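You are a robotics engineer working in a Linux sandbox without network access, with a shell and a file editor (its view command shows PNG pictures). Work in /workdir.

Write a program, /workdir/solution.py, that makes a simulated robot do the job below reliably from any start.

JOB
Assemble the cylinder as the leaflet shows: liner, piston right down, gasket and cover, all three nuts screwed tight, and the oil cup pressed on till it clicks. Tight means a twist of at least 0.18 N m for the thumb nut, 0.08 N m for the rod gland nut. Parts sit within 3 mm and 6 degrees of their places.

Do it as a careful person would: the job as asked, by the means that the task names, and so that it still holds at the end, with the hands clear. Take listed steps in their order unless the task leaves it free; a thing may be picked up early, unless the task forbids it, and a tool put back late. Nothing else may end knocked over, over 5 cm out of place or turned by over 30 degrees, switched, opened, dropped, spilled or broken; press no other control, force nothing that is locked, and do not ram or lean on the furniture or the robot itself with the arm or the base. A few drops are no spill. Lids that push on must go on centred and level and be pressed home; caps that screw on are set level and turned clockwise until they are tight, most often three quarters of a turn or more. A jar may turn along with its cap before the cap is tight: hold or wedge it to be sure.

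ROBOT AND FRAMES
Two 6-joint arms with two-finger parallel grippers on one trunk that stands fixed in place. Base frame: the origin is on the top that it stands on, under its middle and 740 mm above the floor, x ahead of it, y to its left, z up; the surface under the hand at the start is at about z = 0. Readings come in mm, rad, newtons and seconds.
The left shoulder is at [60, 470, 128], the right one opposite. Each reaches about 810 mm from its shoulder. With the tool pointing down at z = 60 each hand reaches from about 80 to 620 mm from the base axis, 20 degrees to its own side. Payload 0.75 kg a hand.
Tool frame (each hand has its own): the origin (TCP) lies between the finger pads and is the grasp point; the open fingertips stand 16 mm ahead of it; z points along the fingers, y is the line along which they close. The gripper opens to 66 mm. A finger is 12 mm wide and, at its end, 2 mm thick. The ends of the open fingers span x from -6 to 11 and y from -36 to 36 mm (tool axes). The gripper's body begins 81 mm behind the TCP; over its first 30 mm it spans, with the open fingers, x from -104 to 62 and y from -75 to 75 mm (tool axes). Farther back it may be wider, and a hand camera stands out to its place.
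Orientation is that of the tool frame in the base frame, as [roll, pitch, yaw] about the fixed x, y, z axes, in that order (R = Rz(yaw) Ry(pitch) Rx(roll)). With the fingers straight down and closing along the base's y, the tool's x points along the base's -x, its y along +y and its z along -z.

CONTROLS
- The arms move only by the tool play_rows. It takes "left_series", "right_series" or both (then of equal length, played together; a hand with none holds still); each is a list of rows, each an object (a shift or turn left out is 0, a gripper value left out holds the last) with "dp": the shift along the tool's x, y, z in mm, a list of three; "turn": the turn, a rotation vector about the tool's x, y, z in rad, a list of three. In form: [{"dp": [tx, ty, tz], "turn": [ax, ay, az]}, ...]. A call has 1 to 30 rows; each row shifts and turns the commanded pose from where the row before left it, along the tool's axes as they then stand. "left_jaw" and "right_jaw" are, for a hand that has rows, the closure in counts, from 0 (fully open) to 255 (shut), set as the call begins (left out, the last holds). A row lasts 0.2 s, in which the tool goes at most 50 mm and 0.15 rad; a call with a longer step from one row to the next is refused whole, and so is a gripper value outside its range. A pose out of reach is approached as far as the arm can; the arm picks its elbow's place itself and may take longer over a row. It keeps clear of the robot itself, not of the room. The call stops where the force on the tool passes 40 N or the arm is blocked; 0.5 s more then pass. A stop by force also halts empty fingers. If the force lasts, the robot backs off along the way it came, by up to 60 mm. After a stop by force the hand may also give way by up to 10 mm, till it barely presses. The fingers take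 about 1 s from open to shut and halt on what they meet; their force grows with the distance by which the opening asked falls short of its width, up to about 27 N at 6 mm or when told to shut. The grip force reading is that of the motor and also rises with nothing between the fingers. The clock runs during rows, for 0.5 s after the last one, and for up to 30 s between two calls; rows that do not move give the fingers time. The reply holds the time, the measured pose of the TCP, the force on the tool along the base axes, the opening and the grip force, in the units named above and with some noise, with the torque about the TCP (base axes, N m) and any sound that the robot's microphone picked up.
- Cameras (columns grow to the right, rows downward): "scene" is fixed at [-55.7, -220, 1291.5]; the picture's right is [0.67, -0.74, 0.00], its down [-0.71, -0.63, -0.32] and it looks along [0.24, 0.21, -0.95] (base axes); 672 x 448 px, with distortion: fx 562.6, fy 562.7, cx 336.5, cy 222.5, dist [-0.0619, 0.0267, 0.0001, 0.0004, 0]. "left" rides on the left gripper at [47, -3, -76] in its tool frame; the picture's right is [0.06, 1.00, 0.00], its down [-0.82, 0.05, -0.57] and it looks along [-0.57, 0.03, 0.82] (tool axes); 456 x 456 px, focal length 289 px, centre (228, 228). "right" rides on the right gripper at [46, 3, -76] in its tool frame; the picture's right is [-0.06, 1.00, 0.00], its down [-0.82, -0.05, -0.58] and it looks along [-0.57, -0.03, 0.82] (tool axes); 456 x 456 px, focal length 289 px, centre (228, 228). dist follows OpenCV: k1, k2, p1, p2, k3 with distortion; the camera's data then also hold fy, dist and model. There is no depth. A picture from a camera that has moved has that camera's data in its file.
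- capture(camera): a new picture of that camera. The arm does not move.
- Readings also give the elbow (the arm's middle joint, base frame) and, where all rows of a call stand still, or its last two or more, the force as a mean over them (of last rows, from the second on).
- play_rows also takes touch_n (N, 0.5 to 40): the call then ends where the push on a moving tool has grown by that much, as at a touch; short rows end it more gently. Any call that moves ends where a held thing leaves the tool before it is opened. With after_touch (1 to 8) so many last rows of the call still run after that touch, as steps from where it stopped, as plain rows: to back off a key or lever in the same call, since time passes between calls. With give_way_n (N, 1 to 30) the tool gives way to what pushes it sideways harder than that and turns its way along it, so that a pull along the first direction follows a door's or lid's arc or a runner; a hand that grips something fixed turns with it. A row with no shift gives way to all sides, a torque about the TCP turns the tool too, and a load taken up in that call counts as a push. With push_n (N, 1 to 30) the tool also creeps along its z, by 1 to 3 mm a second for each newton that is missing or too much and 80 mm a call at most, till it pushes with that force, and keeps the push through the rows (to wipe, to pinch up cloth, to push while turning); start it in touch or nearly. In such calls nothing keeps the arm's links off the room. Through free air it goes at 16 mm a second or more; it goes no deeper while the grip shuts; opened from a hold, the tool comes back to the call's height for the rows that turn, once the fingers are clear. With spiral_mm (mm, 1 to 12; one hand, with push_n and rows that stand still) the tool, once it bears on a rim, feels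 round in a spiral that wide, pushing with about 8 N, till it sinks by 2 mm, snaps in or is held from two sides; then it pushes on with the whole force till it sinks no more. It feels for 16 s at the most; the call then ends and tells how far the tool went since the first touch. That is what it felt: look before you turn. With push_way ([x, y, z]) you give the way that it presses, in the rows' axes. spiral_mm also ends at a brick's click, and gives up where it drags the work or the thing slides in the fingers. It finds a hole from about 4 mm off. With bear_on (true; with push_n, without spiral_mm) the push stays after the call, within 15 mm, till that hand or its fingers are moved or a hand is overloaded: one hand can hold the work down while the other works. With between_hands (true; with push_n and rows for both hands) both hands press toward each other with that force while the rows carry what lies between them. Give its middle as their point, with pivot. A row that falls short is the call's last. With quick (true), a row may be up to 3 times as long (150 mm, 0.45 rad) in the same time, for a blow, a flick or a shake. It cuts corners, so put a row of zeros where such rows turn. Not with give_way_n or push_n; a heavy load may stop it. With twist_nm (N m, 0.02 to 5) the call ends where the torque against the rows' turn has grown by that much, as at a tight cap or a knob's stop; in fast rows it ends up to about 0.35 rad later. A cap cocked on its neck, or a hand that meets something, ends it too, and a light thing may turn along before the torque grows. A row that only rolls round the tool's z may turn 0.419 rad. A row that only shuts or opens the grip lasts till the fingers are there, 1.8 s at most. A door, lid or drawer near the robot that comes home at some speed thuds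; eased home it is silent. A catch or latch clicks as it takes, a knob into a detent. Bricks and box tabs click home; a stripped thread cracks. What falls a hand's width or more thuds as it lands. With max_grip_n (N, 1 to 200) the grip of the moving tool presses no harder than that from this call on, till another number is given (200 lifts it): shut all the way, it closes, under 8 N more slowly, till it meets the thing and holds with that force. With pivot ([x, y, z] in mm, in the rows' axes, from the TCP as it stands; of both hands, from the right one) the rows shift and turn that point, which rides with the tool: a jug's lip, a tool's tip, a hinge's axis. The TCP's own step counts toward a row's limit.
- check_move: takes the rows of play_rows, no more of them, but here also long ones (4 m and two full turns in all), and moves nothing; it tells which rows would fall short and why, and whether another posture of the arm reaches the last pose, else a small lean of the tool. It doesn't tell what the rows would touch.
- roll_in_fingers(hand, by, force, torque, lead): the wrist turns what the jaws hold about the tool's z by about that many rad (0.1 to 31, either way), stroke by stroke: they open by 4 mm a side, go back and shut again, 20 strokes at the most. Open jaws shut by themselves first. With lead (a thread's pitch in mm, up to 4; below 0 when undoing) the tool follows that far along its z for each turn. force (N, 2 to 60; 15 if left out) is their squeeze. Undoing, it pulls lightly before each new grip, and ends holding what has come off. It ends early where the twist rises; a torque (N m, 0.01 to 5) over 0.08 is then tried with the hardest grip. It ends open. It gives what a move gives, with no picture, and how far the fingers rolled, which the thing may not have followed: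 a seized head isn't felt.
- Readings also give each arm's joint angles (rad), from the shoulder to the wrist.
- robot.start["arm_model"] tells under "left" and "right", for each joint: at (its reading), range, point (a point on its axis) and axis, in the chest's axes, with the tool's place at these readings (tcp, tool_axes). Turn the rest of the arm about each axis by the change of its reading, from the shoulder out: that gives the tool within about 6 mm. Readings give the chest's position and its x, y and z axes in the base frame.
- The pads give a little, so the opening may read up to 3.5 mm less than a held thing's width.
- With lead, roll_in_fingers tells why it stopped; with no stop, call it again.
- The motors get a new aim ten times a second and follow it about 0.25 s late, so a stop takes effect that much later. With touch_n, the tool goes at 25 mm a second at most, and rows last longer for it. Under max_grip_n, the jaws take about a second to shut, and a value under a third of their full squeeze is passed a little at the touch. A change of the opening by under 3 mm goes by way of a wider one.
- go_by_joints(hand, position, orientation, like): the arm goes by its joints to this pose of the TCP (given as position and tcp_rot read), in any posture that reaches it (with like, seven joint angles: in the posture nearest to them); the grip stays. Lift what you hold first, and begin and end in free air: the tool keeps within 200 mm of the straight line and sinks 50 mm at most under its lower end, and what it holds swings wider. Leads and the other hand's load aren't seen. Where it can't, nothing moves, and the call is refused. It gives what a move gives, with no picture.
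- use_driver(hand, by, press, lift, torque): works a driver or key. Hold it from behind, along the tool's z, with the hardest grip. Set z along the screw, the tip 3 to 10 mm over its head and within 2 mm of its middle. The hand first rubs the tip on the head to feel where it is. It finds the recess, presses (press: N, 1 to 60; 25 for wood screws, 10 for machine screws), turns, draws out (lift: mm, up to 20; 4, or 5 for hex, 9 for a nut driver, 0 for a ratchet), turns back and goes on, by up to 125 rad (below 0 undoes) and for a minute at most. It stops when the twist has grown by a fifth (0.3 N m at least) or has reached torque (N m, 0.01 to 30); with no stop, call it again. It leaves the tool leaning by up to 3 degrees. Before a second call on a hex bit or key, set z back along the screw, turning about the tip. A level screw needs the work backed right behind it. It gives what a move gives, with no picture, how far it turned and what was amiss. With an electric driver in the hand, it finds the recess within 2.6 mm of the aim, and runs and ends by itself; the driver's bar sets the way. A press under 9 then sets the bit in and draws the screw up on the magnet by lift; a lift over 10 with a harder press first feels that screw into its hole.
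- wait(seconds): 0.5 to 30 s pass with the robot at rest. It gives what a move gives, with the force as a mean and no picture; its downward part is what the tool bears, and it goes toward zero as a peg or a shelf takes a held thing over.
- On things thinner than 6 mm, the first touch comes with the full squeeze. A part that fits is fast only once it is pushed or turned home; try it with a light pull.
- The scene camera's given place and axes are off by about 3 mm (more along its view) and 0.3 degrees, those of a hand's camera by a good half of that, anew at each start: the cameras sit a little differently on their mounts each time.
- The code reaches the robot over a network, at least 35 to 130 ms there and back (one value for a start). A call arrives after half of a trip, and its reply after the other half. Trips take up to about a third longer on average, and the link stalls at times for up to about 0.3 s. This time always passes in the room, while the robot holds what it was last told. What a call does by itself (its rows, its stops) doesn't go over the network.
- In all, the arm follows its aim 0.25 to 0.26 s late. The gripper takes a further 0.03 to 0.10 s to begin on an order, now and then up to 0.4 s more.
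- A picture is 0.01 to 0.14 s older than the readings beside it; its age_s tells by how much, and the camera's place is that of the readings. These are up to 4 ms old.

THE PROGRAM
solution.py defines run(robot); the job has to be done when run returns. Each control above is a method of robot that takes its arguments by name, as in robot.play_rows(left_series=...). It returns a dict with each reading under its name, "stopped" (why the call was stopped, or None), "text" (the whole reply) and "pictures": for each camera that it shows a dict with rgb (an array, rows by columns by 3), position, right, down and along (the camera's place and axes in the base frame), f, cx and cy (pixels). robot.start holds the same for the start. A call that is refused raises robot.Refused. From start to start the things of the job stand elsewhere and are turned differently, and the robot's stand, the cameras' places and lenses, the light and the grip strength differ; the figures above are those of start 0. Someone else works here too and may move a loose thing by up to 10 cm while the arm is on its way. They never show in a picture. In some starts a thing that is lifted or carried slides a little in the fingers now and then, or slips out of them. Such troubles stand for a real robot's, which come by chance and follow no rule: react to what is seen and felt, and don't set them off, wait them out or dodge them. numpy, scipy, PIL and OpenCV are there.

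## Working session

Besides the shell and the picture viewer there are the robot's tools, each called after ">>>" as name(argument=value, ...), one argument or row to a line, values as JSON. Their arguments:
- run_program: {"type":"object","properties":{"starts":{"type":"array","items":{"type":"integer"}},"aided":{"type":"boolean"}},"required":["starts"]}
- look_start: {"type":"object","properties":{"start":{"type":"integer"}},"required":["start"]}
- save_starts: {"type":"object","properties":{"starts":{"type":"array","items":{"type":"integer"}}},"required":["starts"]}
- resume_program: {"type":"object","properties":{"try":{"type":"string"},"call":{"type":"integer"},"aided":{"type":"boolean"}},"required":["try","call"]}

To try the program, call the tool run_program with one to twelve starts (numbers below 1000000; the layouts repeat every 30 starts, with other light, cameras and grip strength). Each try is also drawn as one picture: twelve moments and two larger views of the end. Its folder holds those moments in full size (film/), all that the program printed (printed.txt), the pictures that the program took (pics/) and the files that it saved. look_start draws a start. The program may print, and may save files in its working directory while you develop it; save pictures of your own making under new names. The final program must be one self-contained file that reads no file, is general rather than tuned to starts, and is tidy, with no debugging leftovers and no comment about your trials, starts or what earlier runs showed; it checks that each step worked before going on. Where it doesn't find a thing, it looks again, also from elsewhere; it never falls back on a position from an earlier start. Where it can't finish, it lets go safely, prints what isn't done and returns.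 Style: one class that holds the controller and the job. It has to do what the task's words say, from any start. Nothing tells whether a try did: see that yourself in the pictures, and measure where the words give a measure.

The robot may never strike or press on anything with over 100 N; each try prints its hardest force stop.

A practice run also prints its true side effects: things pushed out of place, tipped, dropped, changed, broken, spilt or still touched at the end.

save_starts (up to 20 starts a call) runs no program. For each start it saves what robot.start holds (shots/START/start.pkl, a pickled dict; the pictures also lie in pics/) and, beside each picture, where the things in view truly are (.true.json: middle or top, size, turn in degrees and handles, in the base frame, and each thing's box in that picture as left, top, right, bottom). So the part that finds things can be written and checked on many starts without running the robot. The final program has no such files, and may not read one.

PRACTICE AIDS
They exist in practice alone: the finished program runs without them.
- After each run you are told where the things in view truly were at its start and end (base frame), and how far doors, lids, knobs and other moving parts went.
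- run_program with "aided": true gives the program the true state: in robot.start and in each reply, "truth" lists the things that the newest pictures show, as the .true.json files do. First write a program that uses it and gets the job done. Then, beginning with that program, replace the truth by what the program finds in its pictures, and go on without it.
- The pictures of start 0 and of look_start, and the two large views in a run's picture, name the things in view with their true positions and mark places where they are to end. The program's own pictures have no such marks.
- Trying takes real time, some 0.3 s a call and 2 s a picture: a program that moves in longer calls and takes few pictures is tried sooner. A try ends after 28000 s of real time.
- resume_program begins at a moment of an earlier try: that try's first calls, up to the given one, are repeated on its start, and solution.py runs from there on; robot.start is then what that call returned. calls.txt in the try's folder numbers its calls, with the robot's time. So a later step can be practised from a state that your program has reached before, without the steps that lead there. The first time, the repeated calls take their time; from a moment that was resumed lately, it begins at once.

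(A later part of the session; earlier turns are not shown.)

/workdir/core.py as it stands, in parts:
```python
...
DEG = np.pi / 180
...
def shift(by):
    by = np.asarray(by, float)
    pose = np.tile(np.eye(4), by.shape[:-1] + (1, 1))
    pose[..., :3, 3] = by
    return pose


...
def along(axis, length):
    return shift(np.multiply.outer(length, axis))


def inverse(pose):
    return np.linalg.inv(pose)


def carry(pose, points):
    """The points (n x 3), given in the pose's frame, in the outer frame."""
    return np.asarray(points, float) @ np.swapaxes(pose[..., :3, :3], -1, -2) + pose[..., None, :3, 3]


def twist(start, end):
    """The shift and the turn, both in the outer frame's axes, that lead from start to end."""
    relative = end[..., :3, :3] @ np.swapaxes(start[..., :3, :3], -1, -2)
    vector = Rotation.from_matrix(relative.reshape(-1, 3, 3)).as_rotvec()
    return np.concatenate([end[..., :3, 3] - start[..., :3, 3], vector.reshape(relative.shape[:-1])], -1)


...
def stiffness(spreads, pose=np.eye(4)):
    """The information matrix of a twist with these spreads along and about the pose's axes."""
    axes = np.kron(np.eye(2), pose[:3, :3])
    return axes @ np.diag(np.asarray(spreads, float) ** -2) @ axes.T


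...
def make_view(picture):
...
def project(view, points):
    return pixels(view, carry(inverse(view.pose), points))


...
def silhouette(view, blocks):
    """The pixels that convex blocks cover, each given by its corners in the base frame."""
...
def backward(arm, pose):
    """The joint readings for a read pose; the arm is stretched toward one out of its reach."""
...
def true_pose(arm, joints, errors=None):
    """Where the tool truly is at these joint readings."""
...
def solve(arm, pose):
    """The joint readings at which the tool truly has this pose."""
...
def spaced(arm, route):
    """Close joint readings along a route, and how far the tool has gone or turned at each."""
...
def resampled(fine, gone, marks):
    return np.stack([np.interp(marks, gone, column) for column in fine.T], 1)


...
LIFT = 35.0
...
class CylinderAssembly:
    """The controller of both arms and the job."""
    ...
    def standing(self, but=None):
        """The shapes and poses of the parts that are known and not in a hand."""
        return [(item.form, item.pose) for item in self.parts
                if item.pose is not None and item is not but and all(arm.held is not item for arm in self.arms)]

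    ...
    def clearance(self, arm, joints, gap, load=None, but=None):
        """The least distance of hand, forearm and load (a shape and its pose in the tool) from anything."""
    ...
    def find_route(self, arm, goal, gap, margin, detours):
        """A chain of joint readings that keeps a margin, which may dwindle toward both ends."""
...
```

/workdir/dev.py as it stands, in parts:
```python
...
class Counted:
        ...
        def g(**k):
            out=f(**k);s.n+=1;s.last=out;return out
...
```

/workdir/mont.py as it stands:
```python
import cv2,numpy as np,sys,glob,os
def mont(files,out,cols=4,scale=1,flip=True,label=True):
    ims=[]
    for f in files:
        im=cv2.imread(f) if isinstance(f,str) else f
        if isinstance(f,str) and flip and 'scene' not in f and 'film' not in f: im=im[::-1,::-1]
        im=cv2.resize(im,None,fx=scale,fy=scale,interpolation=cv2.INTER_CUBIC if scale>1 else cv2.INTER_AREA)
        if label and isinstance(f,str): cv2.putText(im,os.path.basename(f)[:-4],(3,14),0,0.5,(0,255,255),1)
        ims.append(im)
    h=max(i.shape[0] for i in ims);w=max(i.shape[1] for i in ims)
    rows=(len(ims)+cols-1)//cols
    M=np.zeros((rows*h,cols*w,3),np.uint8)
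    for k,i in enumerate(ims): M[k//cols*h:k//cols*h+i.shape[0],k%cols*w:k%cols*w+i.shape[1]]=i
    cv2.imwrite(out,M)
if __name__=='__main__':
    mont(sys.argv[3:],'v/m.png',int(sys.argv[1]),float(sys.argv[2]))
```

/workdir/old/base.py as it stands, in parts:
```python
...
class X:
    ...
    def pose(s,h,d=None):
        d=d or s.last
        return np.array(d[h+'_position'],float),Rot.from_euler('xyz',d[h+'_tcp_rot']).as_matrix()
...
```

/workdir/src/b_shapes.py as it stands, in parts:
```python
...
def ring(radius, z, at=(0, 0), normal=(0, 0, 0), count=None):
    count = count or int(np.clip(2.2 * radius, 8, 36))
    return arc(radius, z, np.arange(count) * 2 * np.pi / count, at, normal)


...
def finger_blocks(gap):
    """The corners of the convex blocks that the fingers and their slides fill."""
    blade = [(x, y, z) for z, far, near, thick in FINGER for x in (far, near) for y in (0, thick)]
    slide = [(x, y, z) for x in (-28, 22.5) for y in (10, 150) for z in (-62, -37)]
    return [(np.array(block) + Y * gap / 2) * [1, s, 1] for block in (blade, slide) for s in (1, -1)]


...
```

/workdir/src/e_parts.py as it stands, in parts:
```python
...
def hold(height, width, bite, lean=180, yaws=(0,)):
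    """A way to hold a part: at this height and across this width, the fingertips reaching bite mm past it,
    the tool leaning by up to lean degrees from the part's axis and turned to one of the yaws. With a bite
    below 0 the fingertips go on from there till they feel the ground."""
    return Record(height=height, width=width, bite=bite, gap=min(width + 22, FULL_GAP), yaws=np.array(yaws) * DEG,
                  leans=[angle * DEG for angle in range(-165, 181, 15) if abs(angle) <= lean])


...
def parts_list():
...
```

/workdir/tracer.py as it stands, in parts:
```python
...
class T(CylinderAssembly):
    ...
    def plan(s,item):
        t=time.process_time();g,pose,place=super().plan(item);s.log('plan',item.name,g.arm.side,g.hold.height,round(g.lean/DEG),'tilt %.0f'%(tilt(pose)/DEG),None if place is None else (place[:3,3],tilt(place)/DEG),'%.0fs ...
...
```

```bash
cd /workdir && cat > t12.py <<'E'
from dev import *
import tracer
def load(path):
    s=CylinderAssembly.__new__(CylinderAssembly);d=pickle.load(open(path,'rb'));vars(s).update(d);fresh=parts_list()
    for old,new in zip(s.parts,fresh):
        for k in('pose','fitted','last_seen'): setattr(new,k,getattr(old,k))
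    s.parts=fresh
    return s
if __name__=='__main__':
  for path,k in (('runs/026_start21/state_89.pkl',1),('runs/026_start16/state_572.pkl',7),('runs/026_start23/state_475.pkl',7),('runs/026_start24/state_628.pkl',7),('runs/026_start28/state_94.pkl',1)):
    s=load(path);item=s.parts[k];g,pose,place=s.plan(item);arm=g.arm
    print(path,'rig',s.rig[:3,3],'leaflet',s.leaflet[:3,3],'item',item.pose[:3,3],'place',place[:3,3])
    tool=pose@inverse(g.grip);arm.joints=solve(arm,along(Z,LIFT)@tool);arm.held,arm.hold,arm.grip=item,g.hold,g.grip;arm.gap=g.hold.width
    goal=solve(arm,along(Z,LIFT)@place@inverse(arm.grip))
    for margin, detours in ((22, 0), (22, 60), (13, 0), (13, 120), (6, 120)):
        route=s.find_route(arm,goal,arm.gap,margin,detours)
        if route is not None: break
    print(margin,detours);print(route/DEG)
    fine,gone=spaced(arm,route);count=int(gone[-1]/32)+1;speeds=np.r_[0.4,np.ones(count),0.6,0.25]
    P=resampled(fine,gone,np.cumsum(speeds)/speeds.sum()*gone[-1]);T=true_pose(arm,P)
    cl=s.clearance(arm,P,arm.gap,(item.form,arm.grip))
    for i,(q,t,c) in enumerate(zip(P,T,cl)): print(i+1,(q/DEG).round(),t[:3,3].round(),t[:3,2].round(2),'%.0f'%c)
E
python3 t12.py
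```

```text
runs/026_start21/state_89.pkl rig [227.23  16.66   9.  ] leaflet [421.08  16.4   -0.  ] item [366.64  87.27  12.44] place [172.5  146.77   9.  ]
22 0
[[  48.66   39.09   58.96   -2.48   87.5  -126.29]
 [ 101.13    1.16  119.34  -55.4    83.72  -58.32]
 [ 101.19   11.28  124.86  -57.78   75.71  -44.66]]
1 [  50.   38.   61.   -4.   87. -124.] [392.  84.  84.] [ 0.03  0.17 -0.99] 27
2 [  55.   35.   66.   -9.   87. -118.] [365.  83.  90.] [ 0.09  0.23 -0.97] 32
3 [  59.   31.   71.  -13.   87. -113.] [337.  85.  97.] [ 0.16  0.28 -0.95] 30
4 [  64.   28.   76.  -18.   86. -107.] [311.  88. 104.] [ 0.24  0.32 -0.92] 29
5 [  68.   25.   82.  -22.   86. -101.] [287.  93. 112.] [ 0.33  0.34 -0.88] 33
6 [ 73.  22.  87. -27.  86. -95.] [265.  99. 121.] [ 0.42  0.34 -0.84] 29
7 [ 77.  18.  92. -31.  85. -89.] [245. 106. 129.] [ 0.51  0.33 -0.8 ] 30
8 [ 82.  15.  97. -36.  85. -84.] [228. 113. 137.] [ 0.59  0.31 -0.75] 38
9 [ 86.  12. 102. -40.  85. -78.] [212. 120. 145.] [ 0.66  0.26 -0.7 ] 27
10 [ 90.   9. 106. -44.  85. -73.] [197. 127. 153.] [ 0.73  0.21 -0.65] 24
11 [ 94.   7. 111. -48.  84. -68.] [184. 134. 160.] [ 0.79  0.15 -0.6 ] 33
12 [ 97.   4. 115. -52.  84. -63.] [172. 140. 166.] [ 0.83  0.08 -0.55] 70
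13 [101.   1. 119. -55.  84. -59.] [161. 147. 173.] [ 0.86  0.   -0.5 ] 65
14 [101.   5. 121. -56.  81. -54.] [161. 144. 146.] [ 0.87 -0.   -0.5 ] 63
15 [101.   8. 123. -57.  78. -49.] [161. 144. 117.] [ 0.87 -0.   -0.5 ] 51
16 [101.  10. 124. -58.  76. -46.] [161. 146. 100.] [ 0.87 -0.   -0.5 ] 42
17 [101.  11. 125. -58.  76. -45.] [161. 147.  93.] [ 0.87 -0.   -0.5 ] 35
runs/026_start16/state_572.pkl rig [226.86  16.03   9.  ] leaflet [400.75  32.75  -0.  ] item [ 359.52 -162.15    6.24] place [ 328.25 -183.59   18.96]
22 0
[[  43.05   22.61   92.38   -0.76   64.8  -131.98]
 [  45.61   13.25  104.38    4.21   65.37   46.81]]
1 [  43.   22.   93.   -1.   65. -130.] [ 376. -163.   54.] [ 0.09 -0.02 -1.  ] 18
2 [  43.   22.   93.   -1.   65. -124.] [ 374. -163.   55.] [ 0.09 -0.02 -1.  ] 20
3 [  43.   22.   93.   -0.   65. -118.] [ 372. -164.   55.] [ 0.08 -0.01 -1.  ] 22
4 [  43.   22.   94.   -0.   65. -112.] [ 370. -164.   55.] [ 0.08 -0.01 -1.  ] 24
5 [  43.   21.   94.   -0.   65. -106.] [ 368. -165.   56.] [ 0.08 -0.01 -1.  ] 26
6 [  44.   21.   95.    0.   65. -100.] [ 366. -165.   56.] [ 0.08 -0.01 -1.  ] 27
7 [ 44.  21.  95.   0.  65. -94.] [ 363. -166.   57.] [ 0.07 -0.01 -1.  ] 27
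8 [ 44.  20.  95.   0.  65. -88.] [ 361. -167.   57.] [ 0.07 -0.01 -1.  ] 28
9 [ 44.  20.  96.   1.  65. -82.] [ 359. -167.   58.] [ 0.07 -0.01 -1.  ] 28
10 [ 44.  20.  96.   1.  65. -76.] [ 357. -168.   58.] [ 0.06 -0.01 -1.  ] 29
11 [ 44.  19.  97.   1.  65. -70.] [ 355. -169.   58.] [ 0.06 -0.01 -1.  ] 29
12 [ 44.  19.  97.   1.  65. -65.] [ 353. -169.   59.] [ 0.06 -0.01 -1.  ] 29
13 [ 44.  19.  97.   1.  65. -59.] [ 350. -170.   59.] [ 0.05 -0.01 -1.  ] 29
14 [ 44.  18.  98.   1.  65. -53.] [ 348. -171.   59.] [ 0.05 -0.01 -1.  ] 30
15 [ 44.  18.  98.   2.  65. -47.] [ 346. -172.   60.] [ 0.05 -0.01 -1.  ] 30
16 [ 44.  18.  98.   2.  65. -41.] [ 344. -172.   60.] [ 0.04 -0.01 -1.  ] 30
17 [ 44.  18.  99.   2.  65. -35.] [ 342. -173.   61.] [ 0.04 -0.01 -1.  ] 31
18 [ 45.  17.  99.   2.  65. -29.] [ 339. -174.   61.] [ 0.04 -0.01 -1.  ] 31
19 [ 45.  17. 100.   2.  65. -23.] [ 337. -175.   61.] [ 0.04 -0.   -1.  ] 31
20 [ 45.  17. 100.   2.  65. -17.] [ 335. -175.   62.] [ 0.03 -0.   -1.  ] 32
21 [ 45.  16. 100.   3.  65. -11.] [ 333. -176.   62.] [ 0.03 -0.   -1.  ] 32
22 [ 45.  16. 101.   3.  65.  -5.] [ 330. -177.   62.] [ 0.03 -0.   -1.  ] 32
23 [ 45.  16. 101.   3.  65.   0.] [ 328. -178.   63.] [ 0.02 -0.   -1.  ] 33
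24 [ 45.  15. 102.   3.  65.   6.] [ 326. -178.   63.] [ 0.02 -0.   -1.  ] 33
25 [ 45.  15. 102.   3.  65.  12.] [ 323. -179.   63.] [ 0.02 -0.   -1.  ] 33
26 [ 45.  15. 102.   3.  65.  18.] [ 321. -180.   64.] [ 0.01 -0.   -1.  ] 33
27 [ 45.  14. 103.   4.  65.  24.] [ 319. -181.   64.] [ 0.01 -0.   -1.  ] 34
28 [ 45.  14. 103.   4.  65.  30.] [ 316. -181.   64.] [ 0.01 -0.   -1.  ] 34
29 [ 45.  14. 104.   4.  65.  36.] [ 314. -182.   64.] [ 0.01 -0.   -1.  ] 34
30 [ 46.  14. 104.   4.  65.  42.] [ 312. -183.   65.] [ 0. -0. -1.] 35
31 [ 46.  13. 104.   4.  65.  45.] [ 310. -183.   65.] [ 0. -0. -1.] 35
32 [ 46.  13. 104.   4.  65.  47.] [ 310. -184.   65.] [-0. -0. -1.] 35
runs/026_start23/state_475.pkl rig [185.02 -77.29   9.  ] leaflet [378.61 -78.17   0.  ] item [ 318.26 -284.16    9.05] place [ 253.46 -347.62   18.96]
22 0
[[ 33.88   4.12 119.74  -1.82  54.28  31.78]
 [ 28.59 -10.68 134.95   0.19  56.28  26.83]]
1 [ 33.   3. 121.  -2.  54.  31.] [ 336. -290.   58.] [ 0.05 -0.   -1.  ] 24
2 [ 32.  -1. 125.  -1.  55.  30.] [ 322. -306.   61.] [ 0.03 -0.   -1.  ] 32
3 [ 31.  -4. 128.  -1.  55.  29.] [ 307. -321.   64.] [ 0.02 -0.   -1.  ] 34
4 [ 30.  -8. 132.  -0.  56.  28.] [ 291. -336.   65.] [ 0.01 -0.   -1.  ] 35
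5 [ 29. -10. 134.   0.  56.  27.] [ 281. -344.   65.] [ 0. -0. -1.] 35
6 [ 29. -11. 135.   0.  56.  27.] [ 277. -348.   65.] [-0. -0. -1.] 35
runs/026_start24/state_628.pkl rig [185.83  69.71   9.  ] leaflet [361.98  59.44   0.  ] item [ 337.41 -146.08   30.29] place [ 187.07 -192.56   18.96]
22 0
[[  40.9    19.63   98.94   19.63   60.36 -133.24]
 [  39.75   17.56   97.15   18.87   64.31 -132.68]
 [  89.45    9.99  118.37  -42.01   78.26  -45.33]
 [  89.46   13.21  119.76  -42.63   74.7   -42.34]]
1 [  40.   19.   98.   19.   62. -133.] [ 350. -151.   69.] [-0.2   0.27 -0.94] 18
2 [  42.   17.   98.   16.   65. -129.] [ 341. -156.   78.] [-0.2   0.22 -0.95] 19
3 [  46.   17.  100.   12.   66. -122.] [ 318. -158.   70.] [-0.2   0.12 -0.97] 29
4 [  50.   16.  101.    7.   67. -115.] [ 298. -162.   65.] [-0.18  0.03 -0.98] 32
5 [  53.   15.  103.    2.   68. -109.] [ 279. -168.   60.] [-0.15 -0.07 -0.99] 28
6 [  57.   15.  105.   -3.   69. -102.] [ 264. -174.   57.] [-0.1  -0.15 -0.98] 25
7 [ 61.  14. 106.  -8.  70. -95.] [ 250. -180.   56.] [-0.04 -0.23 -0.97] 24
8 [ 65.  14. 108. -12.  71. -88.] [ 239. -186.   56.] [ 0.03 -0.29 -0.96] 25
9 [ 69.  13. 110. -17.  72. -81.] [ 230. -191.   57.] [ 0.11 -0.34 -0.93] 27
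10 [ 73.  13. 111. -21.  74. -75.] [ 222. -195.   60.] [ 0.2  -0.38 -0.9 ] 30
11 [ 76.  12. 113. -26.  75. -69.] [ 216. -198.   63.] [ 0.29 -0.4  -0.87] 34
12 [ 80.  11. 114. -30.  76. -62.] [ 211. -200.   68.] [ 0.37 -0.41 -0.83] 40
13 [ 83.  11. 116. -34.  76. -57.] [ 206. -201.   73.] [ 0.46 -0.4  -0.79] 46
14 [ 86.  10. 117. -38.  77. -51.] [ 201. -200.   79.] [ 0.54 -0.38 -0.75] 53
15 [ 89.  10. 118. -42.  78. -45.] [ 197. -198.   84.] [ 0.61 -0.35 -0.71] 59
16 [ 89.  12. 119. -42.  76. -43.] [ 197. -198.   67.] [ 0.61 -0.35 -0.71] 42
17 [ 89.  13. 120. -43.  75. -42.] [ 197. -198.   60.] [ 0.61 -0.35 -0.71] 35
runs/026_start28/state_94.pkl rig [236.03  76.38   9.  ] leaflet [429.57  76.43   0.  ] item [370.88 157.82  12.89] place [180.95 206.35   9.  ]
22 0
[[  43.87   27.16   79.82   -2.43   75.   -131.24]
 [  43.86   24.87   73.76   -2.42   83.35 -131.28]
 [  97.7    11.6   112.64  -46.36   97.72  -38.44]
 [  97.75   17.63  115.4   -45.76   91.39  -32.3 ]]
1 [  44.   27.   78.   -2.   77. -131.] [409. 158.  93.] [-0.03  0.04 -1.  ] 23
2 [  44.   25.   75.   -2.   82. -131.] [409. 158. 121.] [-0.03  0.04 -1.  ] 37
3 [  47.   24.   76.   -5.   84. -126.] [390. 155. 127.] [-0.03  0.09 -1.  ] 57
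4 [  51.   23.   79.   -8.   85. -119.] [362. 154. 122.] [-0.01  0.18 -0.98] 52
5 [  56.   22.   82.  -12.   87. -111.] [335. 154. 118.] [ 0.03  0.26 -0.97] 46
6 [  60.   21.   85.  -16.   88. -103.] [311. 156. 115.] [ 0.07  0.33 -0.94] 37
7 [ 64.  20.  89. -19.  89. -96.] [289. 160. 114.] [ 0.13  0.39 -0.91] 29
8 [ 69.  19.  92. -23.  90. -89.] [270. 164. 115.] [ 0.2   0.44 -0.87] 27
9 [ 73.  18.  94. -26.  91. -82.] [252. 169. 116.] [ 0.26  0.48 -0.83] 23
10 [ 76.  17.  97. -29.  92. -75.] [237. 174. 118.] [ 0.34  0.51 -0.79] 27
11 [ 80.  16. 100. -32.  93. -69.] [223. 180. 121.] [ 0.41  0.52 -0.75] 36
12 [ 84.  15. 103. -35.  94. -62.] [211. 184. 124.] [ 0.48  0.52 -0.7 ] 43
13 [ 87.  14. 105. -38.  95. -56.] [200. 189. 128.] [ 0.56  0.52 -0.65] 45
14 [ 91.  13. 108. -41.  96. -50.] [189. 193. 133.] [ 0.62  0.5  -0.6 ] 38
15 [ 94.  12. 110. -43.  97. -44.] [180. 197. 138.] [ 0.69  0.47 -0.55] 34
16 [ 97.  12. 112. -46.  98. -39.] [172. 200. 142.] [ 0.75  0.44 -0.5 ] 40
17 [ 98.  15. 114. -46.  94. -35.] [171. 199. 117.] [ 0.75  0.43 -0.5 ] 40
18 [ 98.  17. 115. -46.  92. -33.] [171. 200. 100.] [ 0.75  0.43 -0.5 ] 40
19 [ 98.  18. 115. -46.  91. -32.] [171. 201.  93.] [ 0.75  0.43 -0.5 ] 35
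```

```bash
cd /workdir && grep -n -B32 -m1 "does not go in" runs/026_start10/log.txt | cut -c1-330
```

```text
30-#129 224   approach 58.1 True 6 steps [-0.23 -0.56 -0.46 | -0.95 -0.37 -0.25] F [ 2.4 -8.8  2.5]
31-#132 227   sink to 50.1: 3 steps [-0.57 0.14 50.44 | -0.86 -0.23 0.15] F [  1.3 -10.4   2.3] ['4', '3', '2']
32-#133 227   grip 0.86/103 g0.84/237 [0.46 -0.16 -1.07 | 0.03 -0.03 0.00] gap 7.2 vs truth [-0.3  1.3  3.1] T1/0 d13
33-#148 243   sink to -3.0: 15 steps [0.13 -2.74 3.61 | -2.86 -0.68 0.12] F [ 1.5 -9.2 10.4] ['4', '3', '3', '2', '9', '10']
34-#150 246   grip 0.83/102 g0.84/235 [-4.19 -0.34 0.35 | 0.29 -2.63 0.32] gap 7.2 vs truth [-0.3  0.3  3. ] T1/1 d14
35-#150 246   approach 67.1 False 0 steps [5.83 3.20 -1.86 | -1.25 -0.16 0.12] F [-4.3 14.2 -5.3]
36-       
37-#151 246   grip 0.84/102 g0.85/239 [-0.02 0.01 0.13 | 0.01 0.03 0.00] gap 7.2 vs truth [-0.2  0.2  3. ] T1/1 d15
38-#154 250   approach 58.1 True 3 steps [-0.29 0.21 -1.55 | -0.45 -0.44 0.03] F [-3.7 13.7 -6.2]
39-#160 255   sink to 50.1: 6 steps [-0.14 -2.14 50.20 | -0.41 -0.07 -0.21] F [-1.3  1.2  1.6] ['-0', '-1', '0', '2', '2', '2']
40-#161 255   grip 0.84/102 g0.85/236 [2.86 0.05 -0.52 | -0.11 1.70 0.10] gap 7.2 vs truth [-1.   1.5  3.4] T1/2 d16
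41-#174 269   sink to -3.0: 13 steps [0.44 -1.79 4.12 | 0.03 -0.02 -0.03] F [ 0.8 -7.9 13.7] ['4', '3', '4', '3', '8', '14']
42-#176 272   grip 0.84/102 g0.85/242 [-3.36 -0.03 0.29 | 0.07 -2.11 0.13] gap 7.2 vs truth [-0.8  0.5  2.5] T1/0 d17
43-#176 272   approach 67.1 False 0 steps [5.42 2.75 -1.31 | -0.87 -0.25 0.19] F [-1.1  1.  -6.5]
44-       
45-#177 272   grip 0.85/102 g0.85/245 [-0.06 0.02 0.15 | 0.00 0.01 -0.00] gap 7.2 vs truth [-0.8  0.4  2.6] T1/0 d18
46-#189 283   approach 58.1 False 12 steps [-0.56 -1.75 -2.05 | -1.60 -0.47 -0.16] F [  2.6 -11.4   3.3]
47-       (-3.8 -1.9 -3.0>-3.3 -1.1 0.4 F-2) (-1.5 -1.1 -3.2>-0.1 -3.8 -0.3 F3) (-1.4 1.5 -3.1>-1.5 0.6 -4.1 F2) (-0.3 1.2 -1.6>-0.0 0.6 -0.5 F2) (-0.3 0.7 -1.4>-0.6 1.9 -2.2 F2) (0.1 -0.6 -0.7>-0.1 -0.1 -1.0 F4) (0.2 -0.5 -0.3>-0.0 0.1 -0.2 F2) (0.2 -0.6 -0.3>-0.0 0.0 0.1 F-0) (0.2 -0.6 -0.3>-0.1 0.0 -0.0 F1) (0.2 -0.6 -0.3>0.1
48-#191 285   grip 0.84/102 g0.85/246 [1.48 0.17 0.50 | -0.13 1.15 -0.02] gap 7.2 vs truth [-1.   0.7  2.6] T1/2 d19
49-#199 292   approach 67.1 True 8 steps [0.27 -1.59 0.01 | 1.45 0.49 0.03] F [ 1.2 -5.   2.7]
50-#200 292   grip 0.83/102 g0.84/239 [0.06 0.14 -0.19 | -0.10 -0.03 -0.03] gap 7.2 vs truth [-0.6  0.6  2.8] T2/2 d20
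51-#205 297   approach 58.1 True 5 steps [0.00 0.66 0.84 | 1.97 0.43 -0.02] F [-0.9  2.4  0.7]
52-#209 300   sink to 50.1: 4 steps [-0.38 -0.48 50.64 | 1.79 0.61 -0.05] F [ 1.1 -5.5  3.4] ['4', '5', '4', '3']
53-#210 300   grip 0.85/102 g0.84/241 [1.36 -0.11 -0.62 | 0.03 0.71 0.04] gap 7.2 vs truth [-0.5  0.8  3. ] T3/3 d21
54-#223 314   sink to -3.0: 13 steps [-0.36 -0.91 4.02 | 1.32 0.43 0.03] F [  0.6 -10.3  13. ] ['2', '5', '3', '4', '6', '13']
55-#225 318   grip 0.83/102 g0.84/241 [-1.86 -0.21 0.41 | 0.21 -1.08 0.16] gap 7.2 vs truth [-0.7  0.6  2.3] T0/1 d22
56-#229 322   approach 67.1 True 4 steps [0.96 -0.26 0.94 | -0.35 -0.46 -0.10] F [  4.7 -16.    2.3]
57-#230 322   grip 0.83/102 g0.84/242 [-0.06 0.14 0.22 | -0.10 0.04 -0.03] gap 7.2 vs truth [-0.4  0.8  2.3] T1/0 d23
58-#234 325   approach 58.1 True 4 steps [-0.46 0.61 0.85 | -0.17 -0.15 -0.05] F [  4.7 -14.9   3.1]
59-#240 330   sink to 50.1: 6 steps [-0.84 -0.44 50.75 | -0.53 0.03 0.04] F [  2.1 -12.1   3.8] ['2', '3', '2', '3', '3', '4']
60-#241 330   grip 0.82/102 g0.84/241 [0.58 0.22 -1.03 | -0.20 0.03 -0.06] gap 7.2 vs truth [-1.2  1.5  3.6] T1/0 d24
61-#257 348   sink to -3.0: 16 steps [0.13 -2.24 3.53 | -2.36 -0.63 -0.03] F [-3.3  6.1  9.3] ['2', '1', '5', '6', '7', '9']
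62:Setback: the piston does not go in.
```

```bash
cd /workdir && grep -n -B32 -m1 "does not go in" runs/026_start2/log.txt | cut -c1-330
```

```text
43-#149 218   shut 54.6
44-#151 220   grip 0.89/111 g0.81/186 [1.99 0.10 -0.19 | -0.19 0.39 -0.07] gap 54.6 vs truth [-1.1  0.9  0.6] T1/1 d18
45-#153 224   grip 0.87/111 g0.80/108 [0.05 0.01 0.16 | -0.22 -0.05 0.02] gap 54.6 vs truth [-0.4 -0.3  0.4] T0/0 d19
46-#160 231   approach 28.1 True 7 steps [-0.39 0.23 0.25 | 0.23 0.28 0.11] F [ 1.  -2.7  2.3]
47-#161 231   grip 0.90/112 g0.78/105 [0.01 0.00 -0.24 | -0.12 0.08 0.03] gap 54.6 vs truth [-0.6  0.3  0.7] T0/0 d20
48-#166 236   approach 19.1 True 5 steps [-0.08 0.00 -0.03 | 0.25 0.11 0.11] F [ 1.3 -3.   2.3]
49-#168 237   sink to 11.1: 2 steps [-0.08 0.00 17.37 | 0.25 0.11 0.10] F [ 5.  -8.2 10.3] ['3', '10']
50-#169 237   grip 0.89/112 g0.79/103 [0.01 -0.01 -0.08 | -0.06 0.28 -0.11] gap 54.6 vs truth [-0.1 -0.   0.4] T0/0 d21
51-#171 239   grip 0.89/112 g0.79/105 [-0.05 0.00 0.05 | -0.06 0.00 0.10] gap 54.6 vs truth [ 0.2 -0.1  0.6] T1/1 d22
52-#171 239   approach 28.1 True 0 steps [-1.78 -0.07 -0.59 | 1.02 0.40 -0.48] F [ 4.  -6.1 -3.5]
53-#172 239   grip 0.89/112 g0.77/105 [-0.00 -0.00 -0.00 | -0.02 -0.00 0.00] gap 54.6 vs truth [ 0.3 -0.1  0.8] T1/1 d23
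54-#179 246   approach 19.1 True 7 steps [-0.01 -0.27 0.71 | -0.37 -0.22 0.06] F [  9.6 -14.1   1.7]
55-#190 255   sink to 11.1: 11 steps [0.15 -0.46 17.25 | -0.92 -0.64 -0.01] F [-4.1  6.8  9.2] ['6', '8', '7', '2', '5', '9']
56-#191 255   grip 0.89/112 g0.80/98 [0.06 -0.02 -0.14 | 0.04 1.44 -0.08] gap 54.6 vs truth [-0.1 -0.2  0.6] T1/0 d24
57-#193 257   grip 0.89/112 g0.82/95 [-0.02 0.02 0.05 | -0.05 -0.50 0.05] gap 54.6 vs truth [ 0.1 -0.3  0.5] T1/1 d25
58-#195 259   approach 28.1 True 2 steps [1.65 -0.38 0.34 | -0.20 -0.14 -0.18] F [  7.9 -12.8   1.4]
59-#196 259   grip 0.89/112 g0.77/101 [0.05 -0.01 0.00 | -0.07 -0.01 -0.03] gap 54.6 vs truth [ 0.3 -0.3  0.2] T0/1 d26
60-#204 267   approach 19.1 True 8 steps [-0.09 0.52 -0.41 | -0.11 -0.09 -0.06] F [-0.2  0.  -2.7]
61-#209 271   sink to 11.1: 5 steps [0.88 -1.45 17.28 | -1.02 -0.75 0.11] F [  8.7 -10.7   8.3] ['-0', '2', '4', '7', '8']
62-#210 271   grip 0.88/112 g0.80/106 [0.03 -0.01 -0.05 | 0.02 1.49 -0.02] gap 54.6 vs truth [-0.2  0.6  0.1] T1/0 d27
63-#212 273   grip 0.90/112 g0.82/93 [-0.06 0.02 0.05 | -0.04 -0.27 0.04] gap 54.6 vs truth [-0.1 -0.4  0.2] T1/1 d28
64-#216 277   approach 28.1 True 4 steps [-0.27 0.98 -1.33 | -0.03 -0.09 0.13] F [ 10.6 -14.6   0.3]
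65-#217 277   grip 0.90/112 g0.79/98 [0.06 -0.00 -0.02 | -0.04 -0.02 -0.06] gap 54.6 vs truth [-0.5  0.2  0.6] T0/0 d29
66-#223 282   approach 19.1 True 6 steps [0.17 -0.23 0.11 | -0.60 -0.44 -0.12] F [  7.  -10.4   0.8]
67-#229 287   sink to 11.1: 6 steps [-0.13 -0.67 17.22 | -1.51 -0.77 0.10] F [ 4.8 -8.4  9.6] ['-2', '5', '6', '7', '8', '10']
68-#230 287   grip 0.88/112 g0.77/99 [0.04 -0.02 -0.04 | 0.17 1.92 -0.07] gap 54.2 vs truth [-0.2  0.4  0.2] T1/0 d30
69-#232 289   grip 0.88/112 g0.79/103 [-0.06 0.01 -0.03 | 0.01 0.06 0.03] gap 54.2 vs truth [0.3 0.3 0.9] T1/1 d31
70-#238 295   approach 28.1 True 6 steps [-0.21 -0.43 0.60 | -0.39 -0.22 0.19] F [  7.7 -12.    1.3]
71-#239 295   grip 0.90/112 g0.80/99 [0.04 0.00 0.04 | 0.12 -0.08 -0.00] gap 54.2 vs truth [-0.4  0.7  0.3] T1/1 d32
72-#243 299   approach 19.1 True 4 steps [-0.20 0.75 -0.21 | -0.46 -0.33 0.05] F [  8.3 -11.8   0.5]
73-#251 305   sink to 11.1: 8 steps [0.56 -0.49 17.28 | -1.91 -1.14 0.11] F [  8.4 -10.4  10.1] ['-0', '4', '5', '6', '8', '10']
74-#252 305   grip 0.89/112 g0.81/106 [0.04 0.00 -0.10 | 0.09 2.32 -0.02] gap 54.2 vs truth [0.6 0.7 0.5] T1/1 d33
75:Setback: the gasket does not go in.
```

```bash
cd /workdir && python3 mont.py 2 1 runs/026_start2/d021.jpg runs/026_start2/d030.jpg; sed -n 1,42p runs/026_start2/log.txt | cut -c1-170; cat runs/026_start2/printed.txt | tail -30 | cut -c1-300; ls runs/026_start2 | grep -v "^d0"
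```

```text
#28 61 search 28s [('liner', (array([290., 157.,   9.]), 0)), ('piston', (array([394., 156.,   9.]), 0)), ('gasket', (array([295., 267.,  21.]), 0)), ('cover', (array([44
#28 61 === part 0
#28 61 plan liner left 49 0 tilt 0 None 1s
#30 93   sight True ['0.74/117'] g0.82/397 [-0.07 0.23 0.67 | 0.02 0.01 0.00] vs truth [-0.7  0.1  0.4] T0/0 d1
#37 100   approach 16 True 6 steps [0.18 0.56 -0.58 | 0.42 0.01 0.10] F [-2.6  3.7  0.6]
#38 100   sight True ['0.75/117'] g0.81/330 [-0.08 0.22 -0.01 | -0.00 0.00 0.00] vs truth [-0.8  0.3  0.4] T0/0 d2
#43 105   approach 0 True 5 steps [-0.01 0.69 0.78 | -0.02 -0.02 -0.00] F [-0.2 -0.6  3.8]
#44 106   shut 37.4
#46 108   grip 0.77/117 g0.81/263 [1.15 0.03 0.24 | 0.10 -0.22 0.01] gap 37.4 vs truth [-0.3  0.3  0.4] T1/1 d3
#48 116   grip 0.78/117 g0.85/229 [0.22 0.02 0.03 | 0.02 0.26 -0.00] gap 37.4 vs truth [0.2 0.5 0.3] T1/1 d4
#51 119   approach 67.1 True 3 steps [-0.68 0.56 0.25 | 1.03 0.66 0.06] F [ 4.5 -6.6  2.5]
#52 119   grip 0.79/117 g0.84/222 [-0.04 0.06 -0.15 | -0.11 -0.25 -0.01] gap 37.4 vs truth [0.  0.5 0.8] T1/1 d5
#57 123   approach 58.1 True 5 steps [0.42 -0.67 0.13 | 0.73 0.58 -0.12] F [ 1.4 -3.   3. ]
#63 128   sink to 50.1: 6 steps [0.72 -0.49 49.84 | 1.14 0.53 0.33] F [ 1.1 -0.7  2.6] ['2', '2', '4', '3', '5', '3']
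#64 128   grip 0.77/117 g0.82/217 [3.40 -0.20 -0.06 | 0.25 4.22 -0.14] gap 37.4 vs truth [-0.5  0.6  0.8] T5/4 d6
#68 133   sink to 20.0: 4 steps [-1.15 1.95 19.89 | 1.00 0.74 -0.00] F [ 10.3 -13.2  -0.9] ['-1', '-0', '-1', '-1']
#72 137   sight True ['0.80/72'] g0.85/310 [0.81 -4.05 3.41 | -4.04 -1.11 0.01] vs truth [ 0.3 -2.1  3.1] T4/0 d7
#74 140   sight True ['0.90/72'] g0.83/398 [-0.44 -0.69 -0.80 | 0.26 0.65 0.00] vs truth [-0.1 -0.8 -1.1] T1/0 d8
#74 140 DONE liner
#74 140 === part 1
#74 140 plan piston left 88 15 tilt 0 None 1s
#76 144   sight True ['0.79/113'] g0.82/154 [-0.12 0.08 0.23 | 0.01 -0.01 0.00] vs truth [-0.4  0.5 -0. ] T0/0 d9
#82 150   approach 16 True 5 steps [-0.83 1.46 -0.25 | 0.10 0.18 -0.10] F [-1.2  0.1  2.4]
#83 150   sight True ['0.82/113'] g0.84/88 [0.28 -0.01 0.20 | 0.01 -0.02 -0.00] vs truth [-0.1  0.4  0.2] T0/0 d10
#88 155   approach 0 True 5 steps [-0.78 0.15 -0.94 | 0.11 -0.21 -0.27] F [-1.6  0.7  2.3]
#89 156   shut 6.9
#91 159   grip 0.78/100 g0.83/112 [0.62 0.72 -0.32 | -0.29 -0.57 0.51] gap 6.9 vs truth [-0.6  0.6  0.8] T0/1 d11
#93 163   grip 0.82/102 g0.84/158 [0.31 -0.00 -0.98 | -0.03 -0.26 0.04] gap 6.9 vs truth [-0.3  0.3  0.8] T2/1 d12
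#100 169   approach 67.1 True 7 steps [0.10 0.47 0.93 | -0.99 -0.66 -0.30] F [ 2.3 -3.7  0.4]
#101 169   grip 0.82/102 g0.85/177 [-0.05 -0.23 -0.54 | 0.13 -0.30 -0.19] gap 6.9 vs truth [-0.3  1.2  1.5] T2/1 d13
#105 173   approach 58.1 True 4 steps [0.06 0.68 0.52 | -1.30 -0.84 0.02] F [ 4.4 -5.8  1.1]
#112 179   sink to 50.1: 7 steps [0.01 -0.34 49.64 | -1.54 -0.99 -0.07] F [ 2.1 -3.6  1.6] ['2', '2', '2', '2', '2', '2']
#113 179   grip 0.85/102 g0.85/199 [1.19 0.01 -0.93 | -0.01 0.59 0.02] gap 7.2 vs truth [-1.   1.5  2. ] T1/0 d14
#128 195   sink to -3.0: 15 steps [1.73 -2.53 2.36 | -3.41 -2.21 0.07] F [ 3.5 -5.7  9.9] ['1', '1', '2', '6', '6', '10']
#132 199   sight True ['0.84/32'] g0.81/290 [-0.94 0.09 0.29 | 0.17 0.24 -0.00] vs truth [ 0.3 -0.1  0. ] T0/0 d15
#132 199 DONE piston
#132 199 === part 2
#132 199 plan gasket left 1 0 tilt 0 None 1s
#134 203   sight True ['0.91/118'] g0.80/374 [-0.10 0.15 0.34 | 0.00 -0.00 0.12] vs truth [-1.2  0.4  0.3] T0/0 d16
#141 210   approach 16 True 6 steps [0.09 0.45 0.05 | 0.13 0.03 -0.10] F [0.2 0.9 4.3]
#142 210   sight True ['0.89/118'] g0.81/165 [-0.17 0.31 0.08 | 0.01 -0.00 -0.05] vs truth [-1.4  0.7  0.4] T0/0 d17
#148 216   approach 0 True 6 steps [0.21 0.31 -0.73 | -0.05 -0.20 -0.10] F [0.1 1.  2.1]
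Setback: the gasket does not go in.
    raise Setback(f"the {item.name} does not go in")
RuntimeError: the gasket does not go in
ValueError: attempt to get argmin of an empty sequence
                                                ~~~~~~~~~~~~^^
calls.txt
film
film.png
log.txt
pics
printed.txt
solution.py
state_132.pkl
state_28.pkl
state_74.pkl
```

View /workdir/v/m.png

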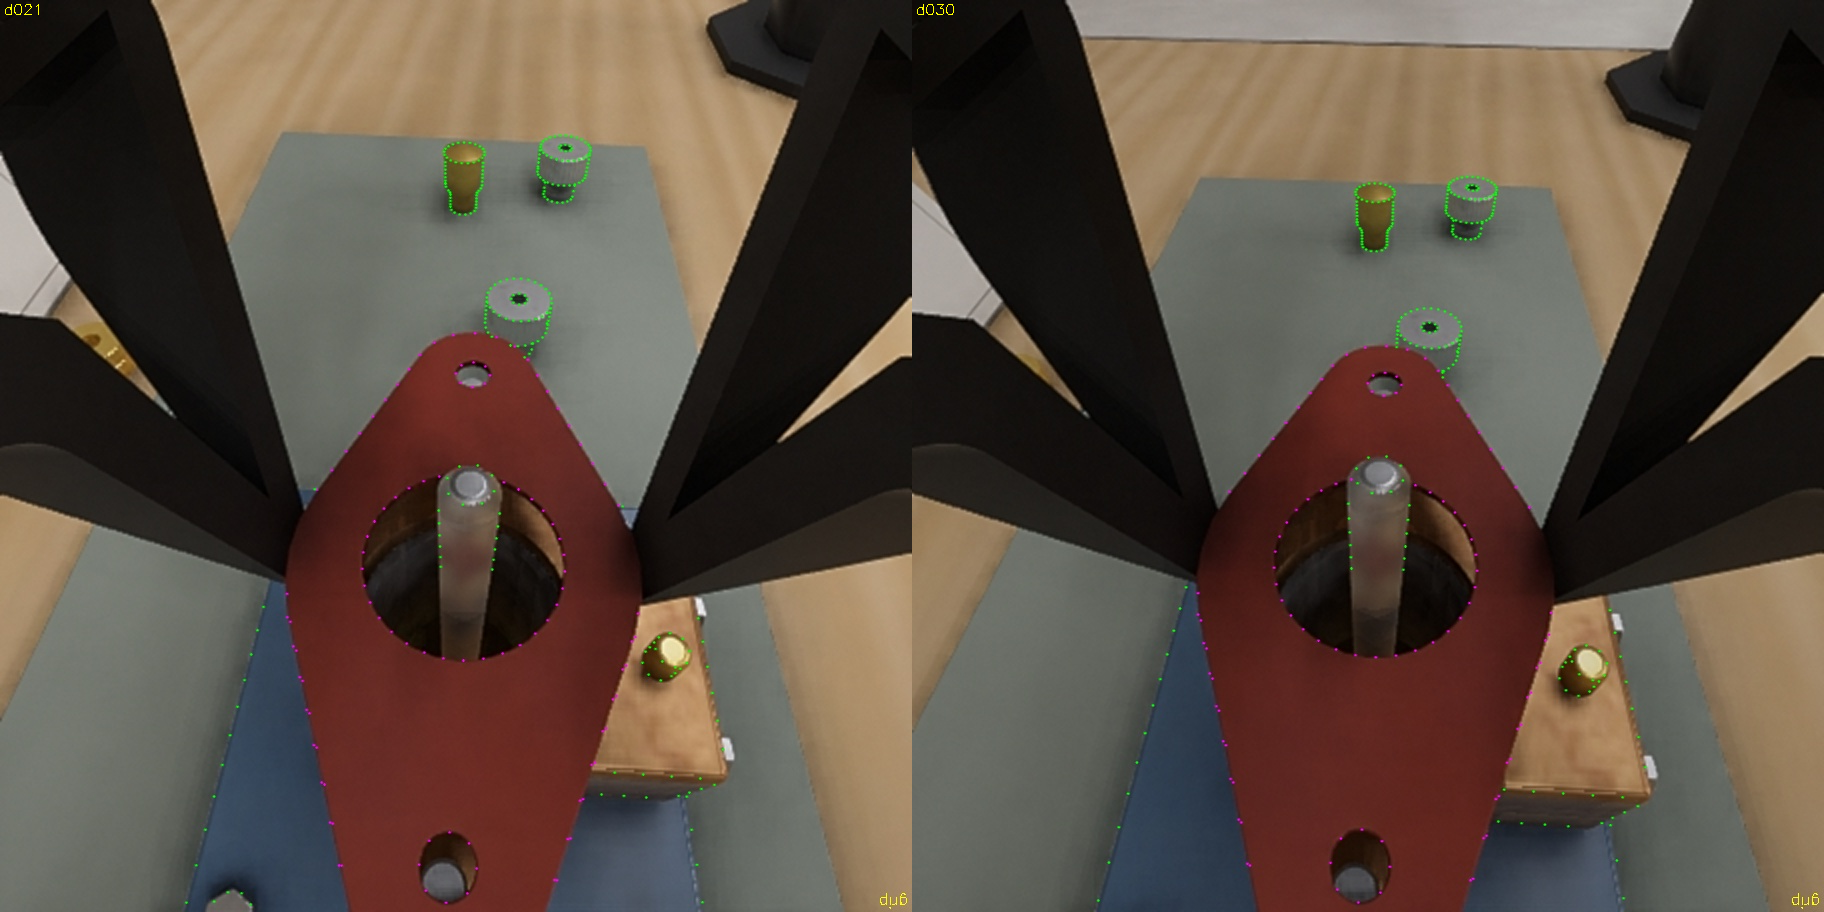

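```bash
cd /workdir && ls runs/026_start2/pics | head -5; ls runs/026_start2/pics | wc -l; grep -n capture runs/026_start2/calls.txt | awk '{print NR": "$1}' | tr '\n' ' '; ls runs/026_start2/pics | tr '\n' ' ' | cut -c1-1500; cat runs/026_start2/pics/$(ls runs/026_start2/pics | grep json | sed -n 30p) | cut -c1-900
```

```text
000_left.json
000_left.png
000_right.json
000_right.png
000_scene.json
100
1: 3:3 2: 5:5 3: 7:7 4: 9:9 5: 11:11 6: 13:13 7: 15:15 8: 18:18 9: 20:20 10: 22:22 11: 24:24 12: 26:26 13: 28:28 14: 30:30 15: 38:38 16: 46:46 17: 48:48 18: 52:52 19: 64:64 20: 72:72 21: 74:74 22: 76:76 23: 83:83 24: 91:91 25: 93:93 26: 101:101 27: 113:113 28: 132:132 29: 134:134 30: 142:142 31: 151:151 32: 153:153 33: 161:161 34: 169:169 35: 171:171 36: 172:172 37: 191:191 38: 193:193 39: 196:196 40: 210:210 41: 212:212 42: 217:217 43: 230:230 44: 232:232 45: 239:239 46: 252:252 47: 255:255 000_left.json 000_left.png 000_right.json 000_right.png 000_scene.json 000_scene.png 004_scene.json 004_scene.png 007_right.json 007_right.png 009_right.json 009_right.png 012_right.json 012_right.png 014_right.json 014_right.png 017_right.json 017_right.png 019_right.json 019_right.png 023_left.json 023_left.png 025_left.json 025_left.png 028_left.json 028_left.png 030_left.json 030_left.png 033_left.json 033_left.png 035_left.json 035_left.png 038_left.json 038_left.png 047_left.json 047_left.png 056_left.json 056_left.png 059_left.json 059_left.png 063_left.json 063_left.png 076_left.json 076_left.png 086_left.json 086_left.png 088_left.json 088_left.png 090_left.json 090_left.png 098_left.json 098_left.png 107_left.json 107_left.png 110_left.json 110_left.png 118_left.json 118_left.png 131_left.json 131_left.png 152_left.json 152_left.png 155_left.json 155_left.png 163_left.json 163_left.png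 173_left.json 173_left.png 175_left.json 175_left.png 184_left.json 184_left.png 192_left.json 192_left.png 195_left.json 195_left.png 196_left.json 196_left.png 216_left.json 216_left.png 218_left.json 218_left.png 221_left.json 221_left.png 236_left.json 236_left.png 238_left.json 238_left.png 243_left.json 243_left.png 257_left.json 257_left.png 259_left.json 259_left.png 266_left.json 266_left.png 280_left.json 280_left.png 283_left.json 283_left.png 
{"position": [303.7, 77.3, 227.8], "right": [0.8028, 0.5927, -0.0648], "down": [0.4365, -0.5101, 0.7412], "along": [0.4062, -0.6234, -0.6681], "f": 288.9, "cx": 228.0, "cy": 228.0, "age_s": 0.025}
```

```bash
cd /workdir && cat > t13.py <<'E'
from t12 import *
from PIL import Image
def pic(path):
    d=json.load(open(path+'.json'));d['rgb']=np.array(Image.open(path+'.png').convert('RGB'));return d
def viewof(s,arm,path,gap):
    view=make_view(pic(path));arm.joints=view.joints=backward(arm,view.pose@inverse(arm.read_mount));arm.gap=gap
    view.pose=arm.mount;view.free=cv2.dilate(silhouette(view,finger_blocks(gap)),np.ones((5,5)))==0;view.pose=s.tool(arm)@arm.mount
    return view
if __name__=='__main__':
  s=load('runs/026_start2/state_132.pkl');arm=s.arms[0];P='runs/026_start2/pics/'
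  pr=stiffness([3,3,3,.02,.02,.02])
  for n in('023','025','028','038','047','059','088','131','152','155'):
    v=viewof(s,arm,P+n+'_left',66)
    both=fit([v],[CASTING,BOARD],s.rig,pr,(8,5,3,2.5),s.standing())
    c=fit([v],[CASTING],both.pose,pr,(4,3,2.5),s.standing());b=fit([v],[BOARD],c.pose,LEVEL,(6,3,2.5),s.standing()+[(CASTING,c.pose)])
    print(n,'both %.2f/%d'%(both.score,both.count),tw(twist(s.rig,both.pose)),'cast %.2f/%d'%(c.score,c.count),tw(twist(both.pose,c.pose)),'board rel %.2f/%d'%(b.score,b.count),tw(twist(c.pose,b.pose)))
  g=s.parts[2];ims=[]
  for n in('175','184','192','257'):
    v=viewof(s,arm,P+n+'_left',54.6)
    G=fit([Record(**{**vars(v),'free':np.ones_like(v.free)})],[GASKET],s.rig@shift([0,0,70.1+{'175':60,'184':28,'192':17.3,'257':17.3}[n]]),stiffness([4,4,4,.05,.05,.05]),(14,8,5,3,2.5))
    bl=s.standing(g)+[(GASKET,G.pose)]
    both=fit([v],[CASTING,BOARD],s.rig,pr,(8,5,3,2.5),bl);c=fit([v],[CASTING],both.pose,pr,(4,3,2.5),bl)
    print(n,'gasket %.2f/%d'%(G.score,G.count),tw(twist(both.pose,G.pose)),tw(twist(c.pose,G.pose)),'both %.2f/%d cast %.2f/%d'%(both.score,both.count,c.score,c.count))
    im=cv2.resize(v.rgb[...,::-1],None,fx=6,fy=6,interpolation=cv2.INTER_CUBIC)
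    for col,pts in(((0,255,0),carry(both.pose,np.vstack([ring(2.65,87.2,at,count=24)[:,:3] for at in STUDS]))),((255,0,255),carry(G.pose,np.vstack([ring(3.4,2,at,count=24)[:,:3] for at in STUDS])))):
        for u in project(v,pts): cv2.circle(im,tuple(((u+.5)*6).astype(int)),1,col,-1)
    row=[]
    for at in STUDS:
        u=(project(v,carry(G.pose,[[*at,2]]))[0]*6).astype(int);im2=cv2.copyMakeBorder(im,200,200,200,200,0);row.append(im2[u[1]:u[1]+400,u[0]:u[0]+400][::-1,::-1])
    ims.append(np.vstack(row))
  cv2.imwrite('v/m.png',np.hstack(ims))
E
python3 t13.py
```

```text
023 both 0.83/405 [-0.18 -0.06 0.11 | 0.05 -0.06 -0.04] cast 0.84/338 [-0.11 -0.04 -0.11 | 0.02 0.14 -0.03] board rel 0.81/66 [0.38 -0.63 0.00 | 0.00 -0.00 0.07]
025 both 0.81/362 [0.09 0.09 0.05 | 0.03 -0.06 -0.06] cast 0.81/316 [-0.03 -0.02 -0.05 | -0.03 0.06 -0.05] board rel 0.84/46 [0.10 -0.00 0.00 | 0.00 -0.00 0.09]
028 both 0.85/377 [-0.21 -0.23 -0.61 | -0.18 -0.18 0.04] cast 0.86/322 [-0.33 -0.10 -0.05 | -0.09 0.25 -0.04] board rel 0.85/54 [0.52 1.70 -0.00 | 0.00 -0.00 0.11]
038 both 0.82/393 [0.08 0.32 0.21 | 0.01 0.03 -0.06] cast 0.82/336 [-0.09 -0.15 -0.03 | -0.13 0.11 -0.02] board rel 0.83/57 [0.16 2.22 0.00 | 0.00 -0.00 0.01]
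047 both 0.80/357 [0.10 0.08 0.12 | 0.01 -0.04 -0.00] cast 0.80/316 [-0.05 0.03 0.06 | -0.07 0.04 0.17] board rel 0.85/43 [0.04 1.79 0.00 | 0.00 -0.00 -0.24]
059 both 0.67/317 [0.02 -0.05 0.25 | 0.03 0.03 0.09] cast 0.66/260 [0.07 0.06 0.05 | 0.05 -0.05 0.06] board rel 0.69/57 [-0.13 -0.87 -0.00 | 0.00 0.00 -0.05]
088 both 0.83/393 [0.11 -0.13 -0.25 | -0.04 0.04 -0.06] cast 0.83/336 [-0.11 -0.04 0.03 | -0.06 0.10 -0.05] board rel 0.82/59 [0.34 1.03 0.00 | -0.00 -0.00 0.01]
131 both 0.76/228 [-0.06 -0.01 0.01 | -0.05 -0.01 -0.01] cast 0.84/168 [-0.02 0.01 0.09 | -0.02 0.01 -0.00] board rel 0.52/60 [-0.05 -4.42 -0.00 | 0.00 0.00 0.08]
152 both 0.81/291 [-0.03 -0.02 -0.01 | 0.03 0.05 0.01] cast 0.82/233 [-0.15 0.08 0.10 | 0.04 0.09 -0.07] board rel 0.81/58 [0.25 -0.83 -0.00 | -0.00 -0.00 0.12]
155 both 0.80/373 [0.16 -0.53 0.33 | -0.14 0.15 -0.00] cast 0.79/306 [-0.12 -0.11 0.14 | -0.23 0.05 -0.33] board rel 0.80/68 [0.17 -15.11 -0.00 | 0.00 0.00 0.38]
175 gasket 0.87/116 [0.47 -0.01 129.64 | -0.01 -0.76 0.07] [0.46 -0.41 130.32 | -0.65 -1.37 0.16] both 0.80/108 cast 0.80/47
184 gasket 0.90/116 [-0.35 -1.63 98.61 | 0.25 0.05 0.07] [-0.37 -1.87 98.59 | -0.24 0.26 0.20] both 0.80/105 cast 0.79/55
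192 gasket 0.89/116 [-0.20 -2.08 87.50 | 0.37 0.06 0.25] [-0.09 -2.26 87.29 | 0.00 -0.22 0.45] both 0.79/103 cast 0.74/55
257 gasket 0.87/116 [-0.18 -2.39 87.43 | 0.28 -0.38 0.16] [-0.15 -2.03 87.25 | 0.59 -0.20 0.31] both 0.77/98 cast 0.76/51
```

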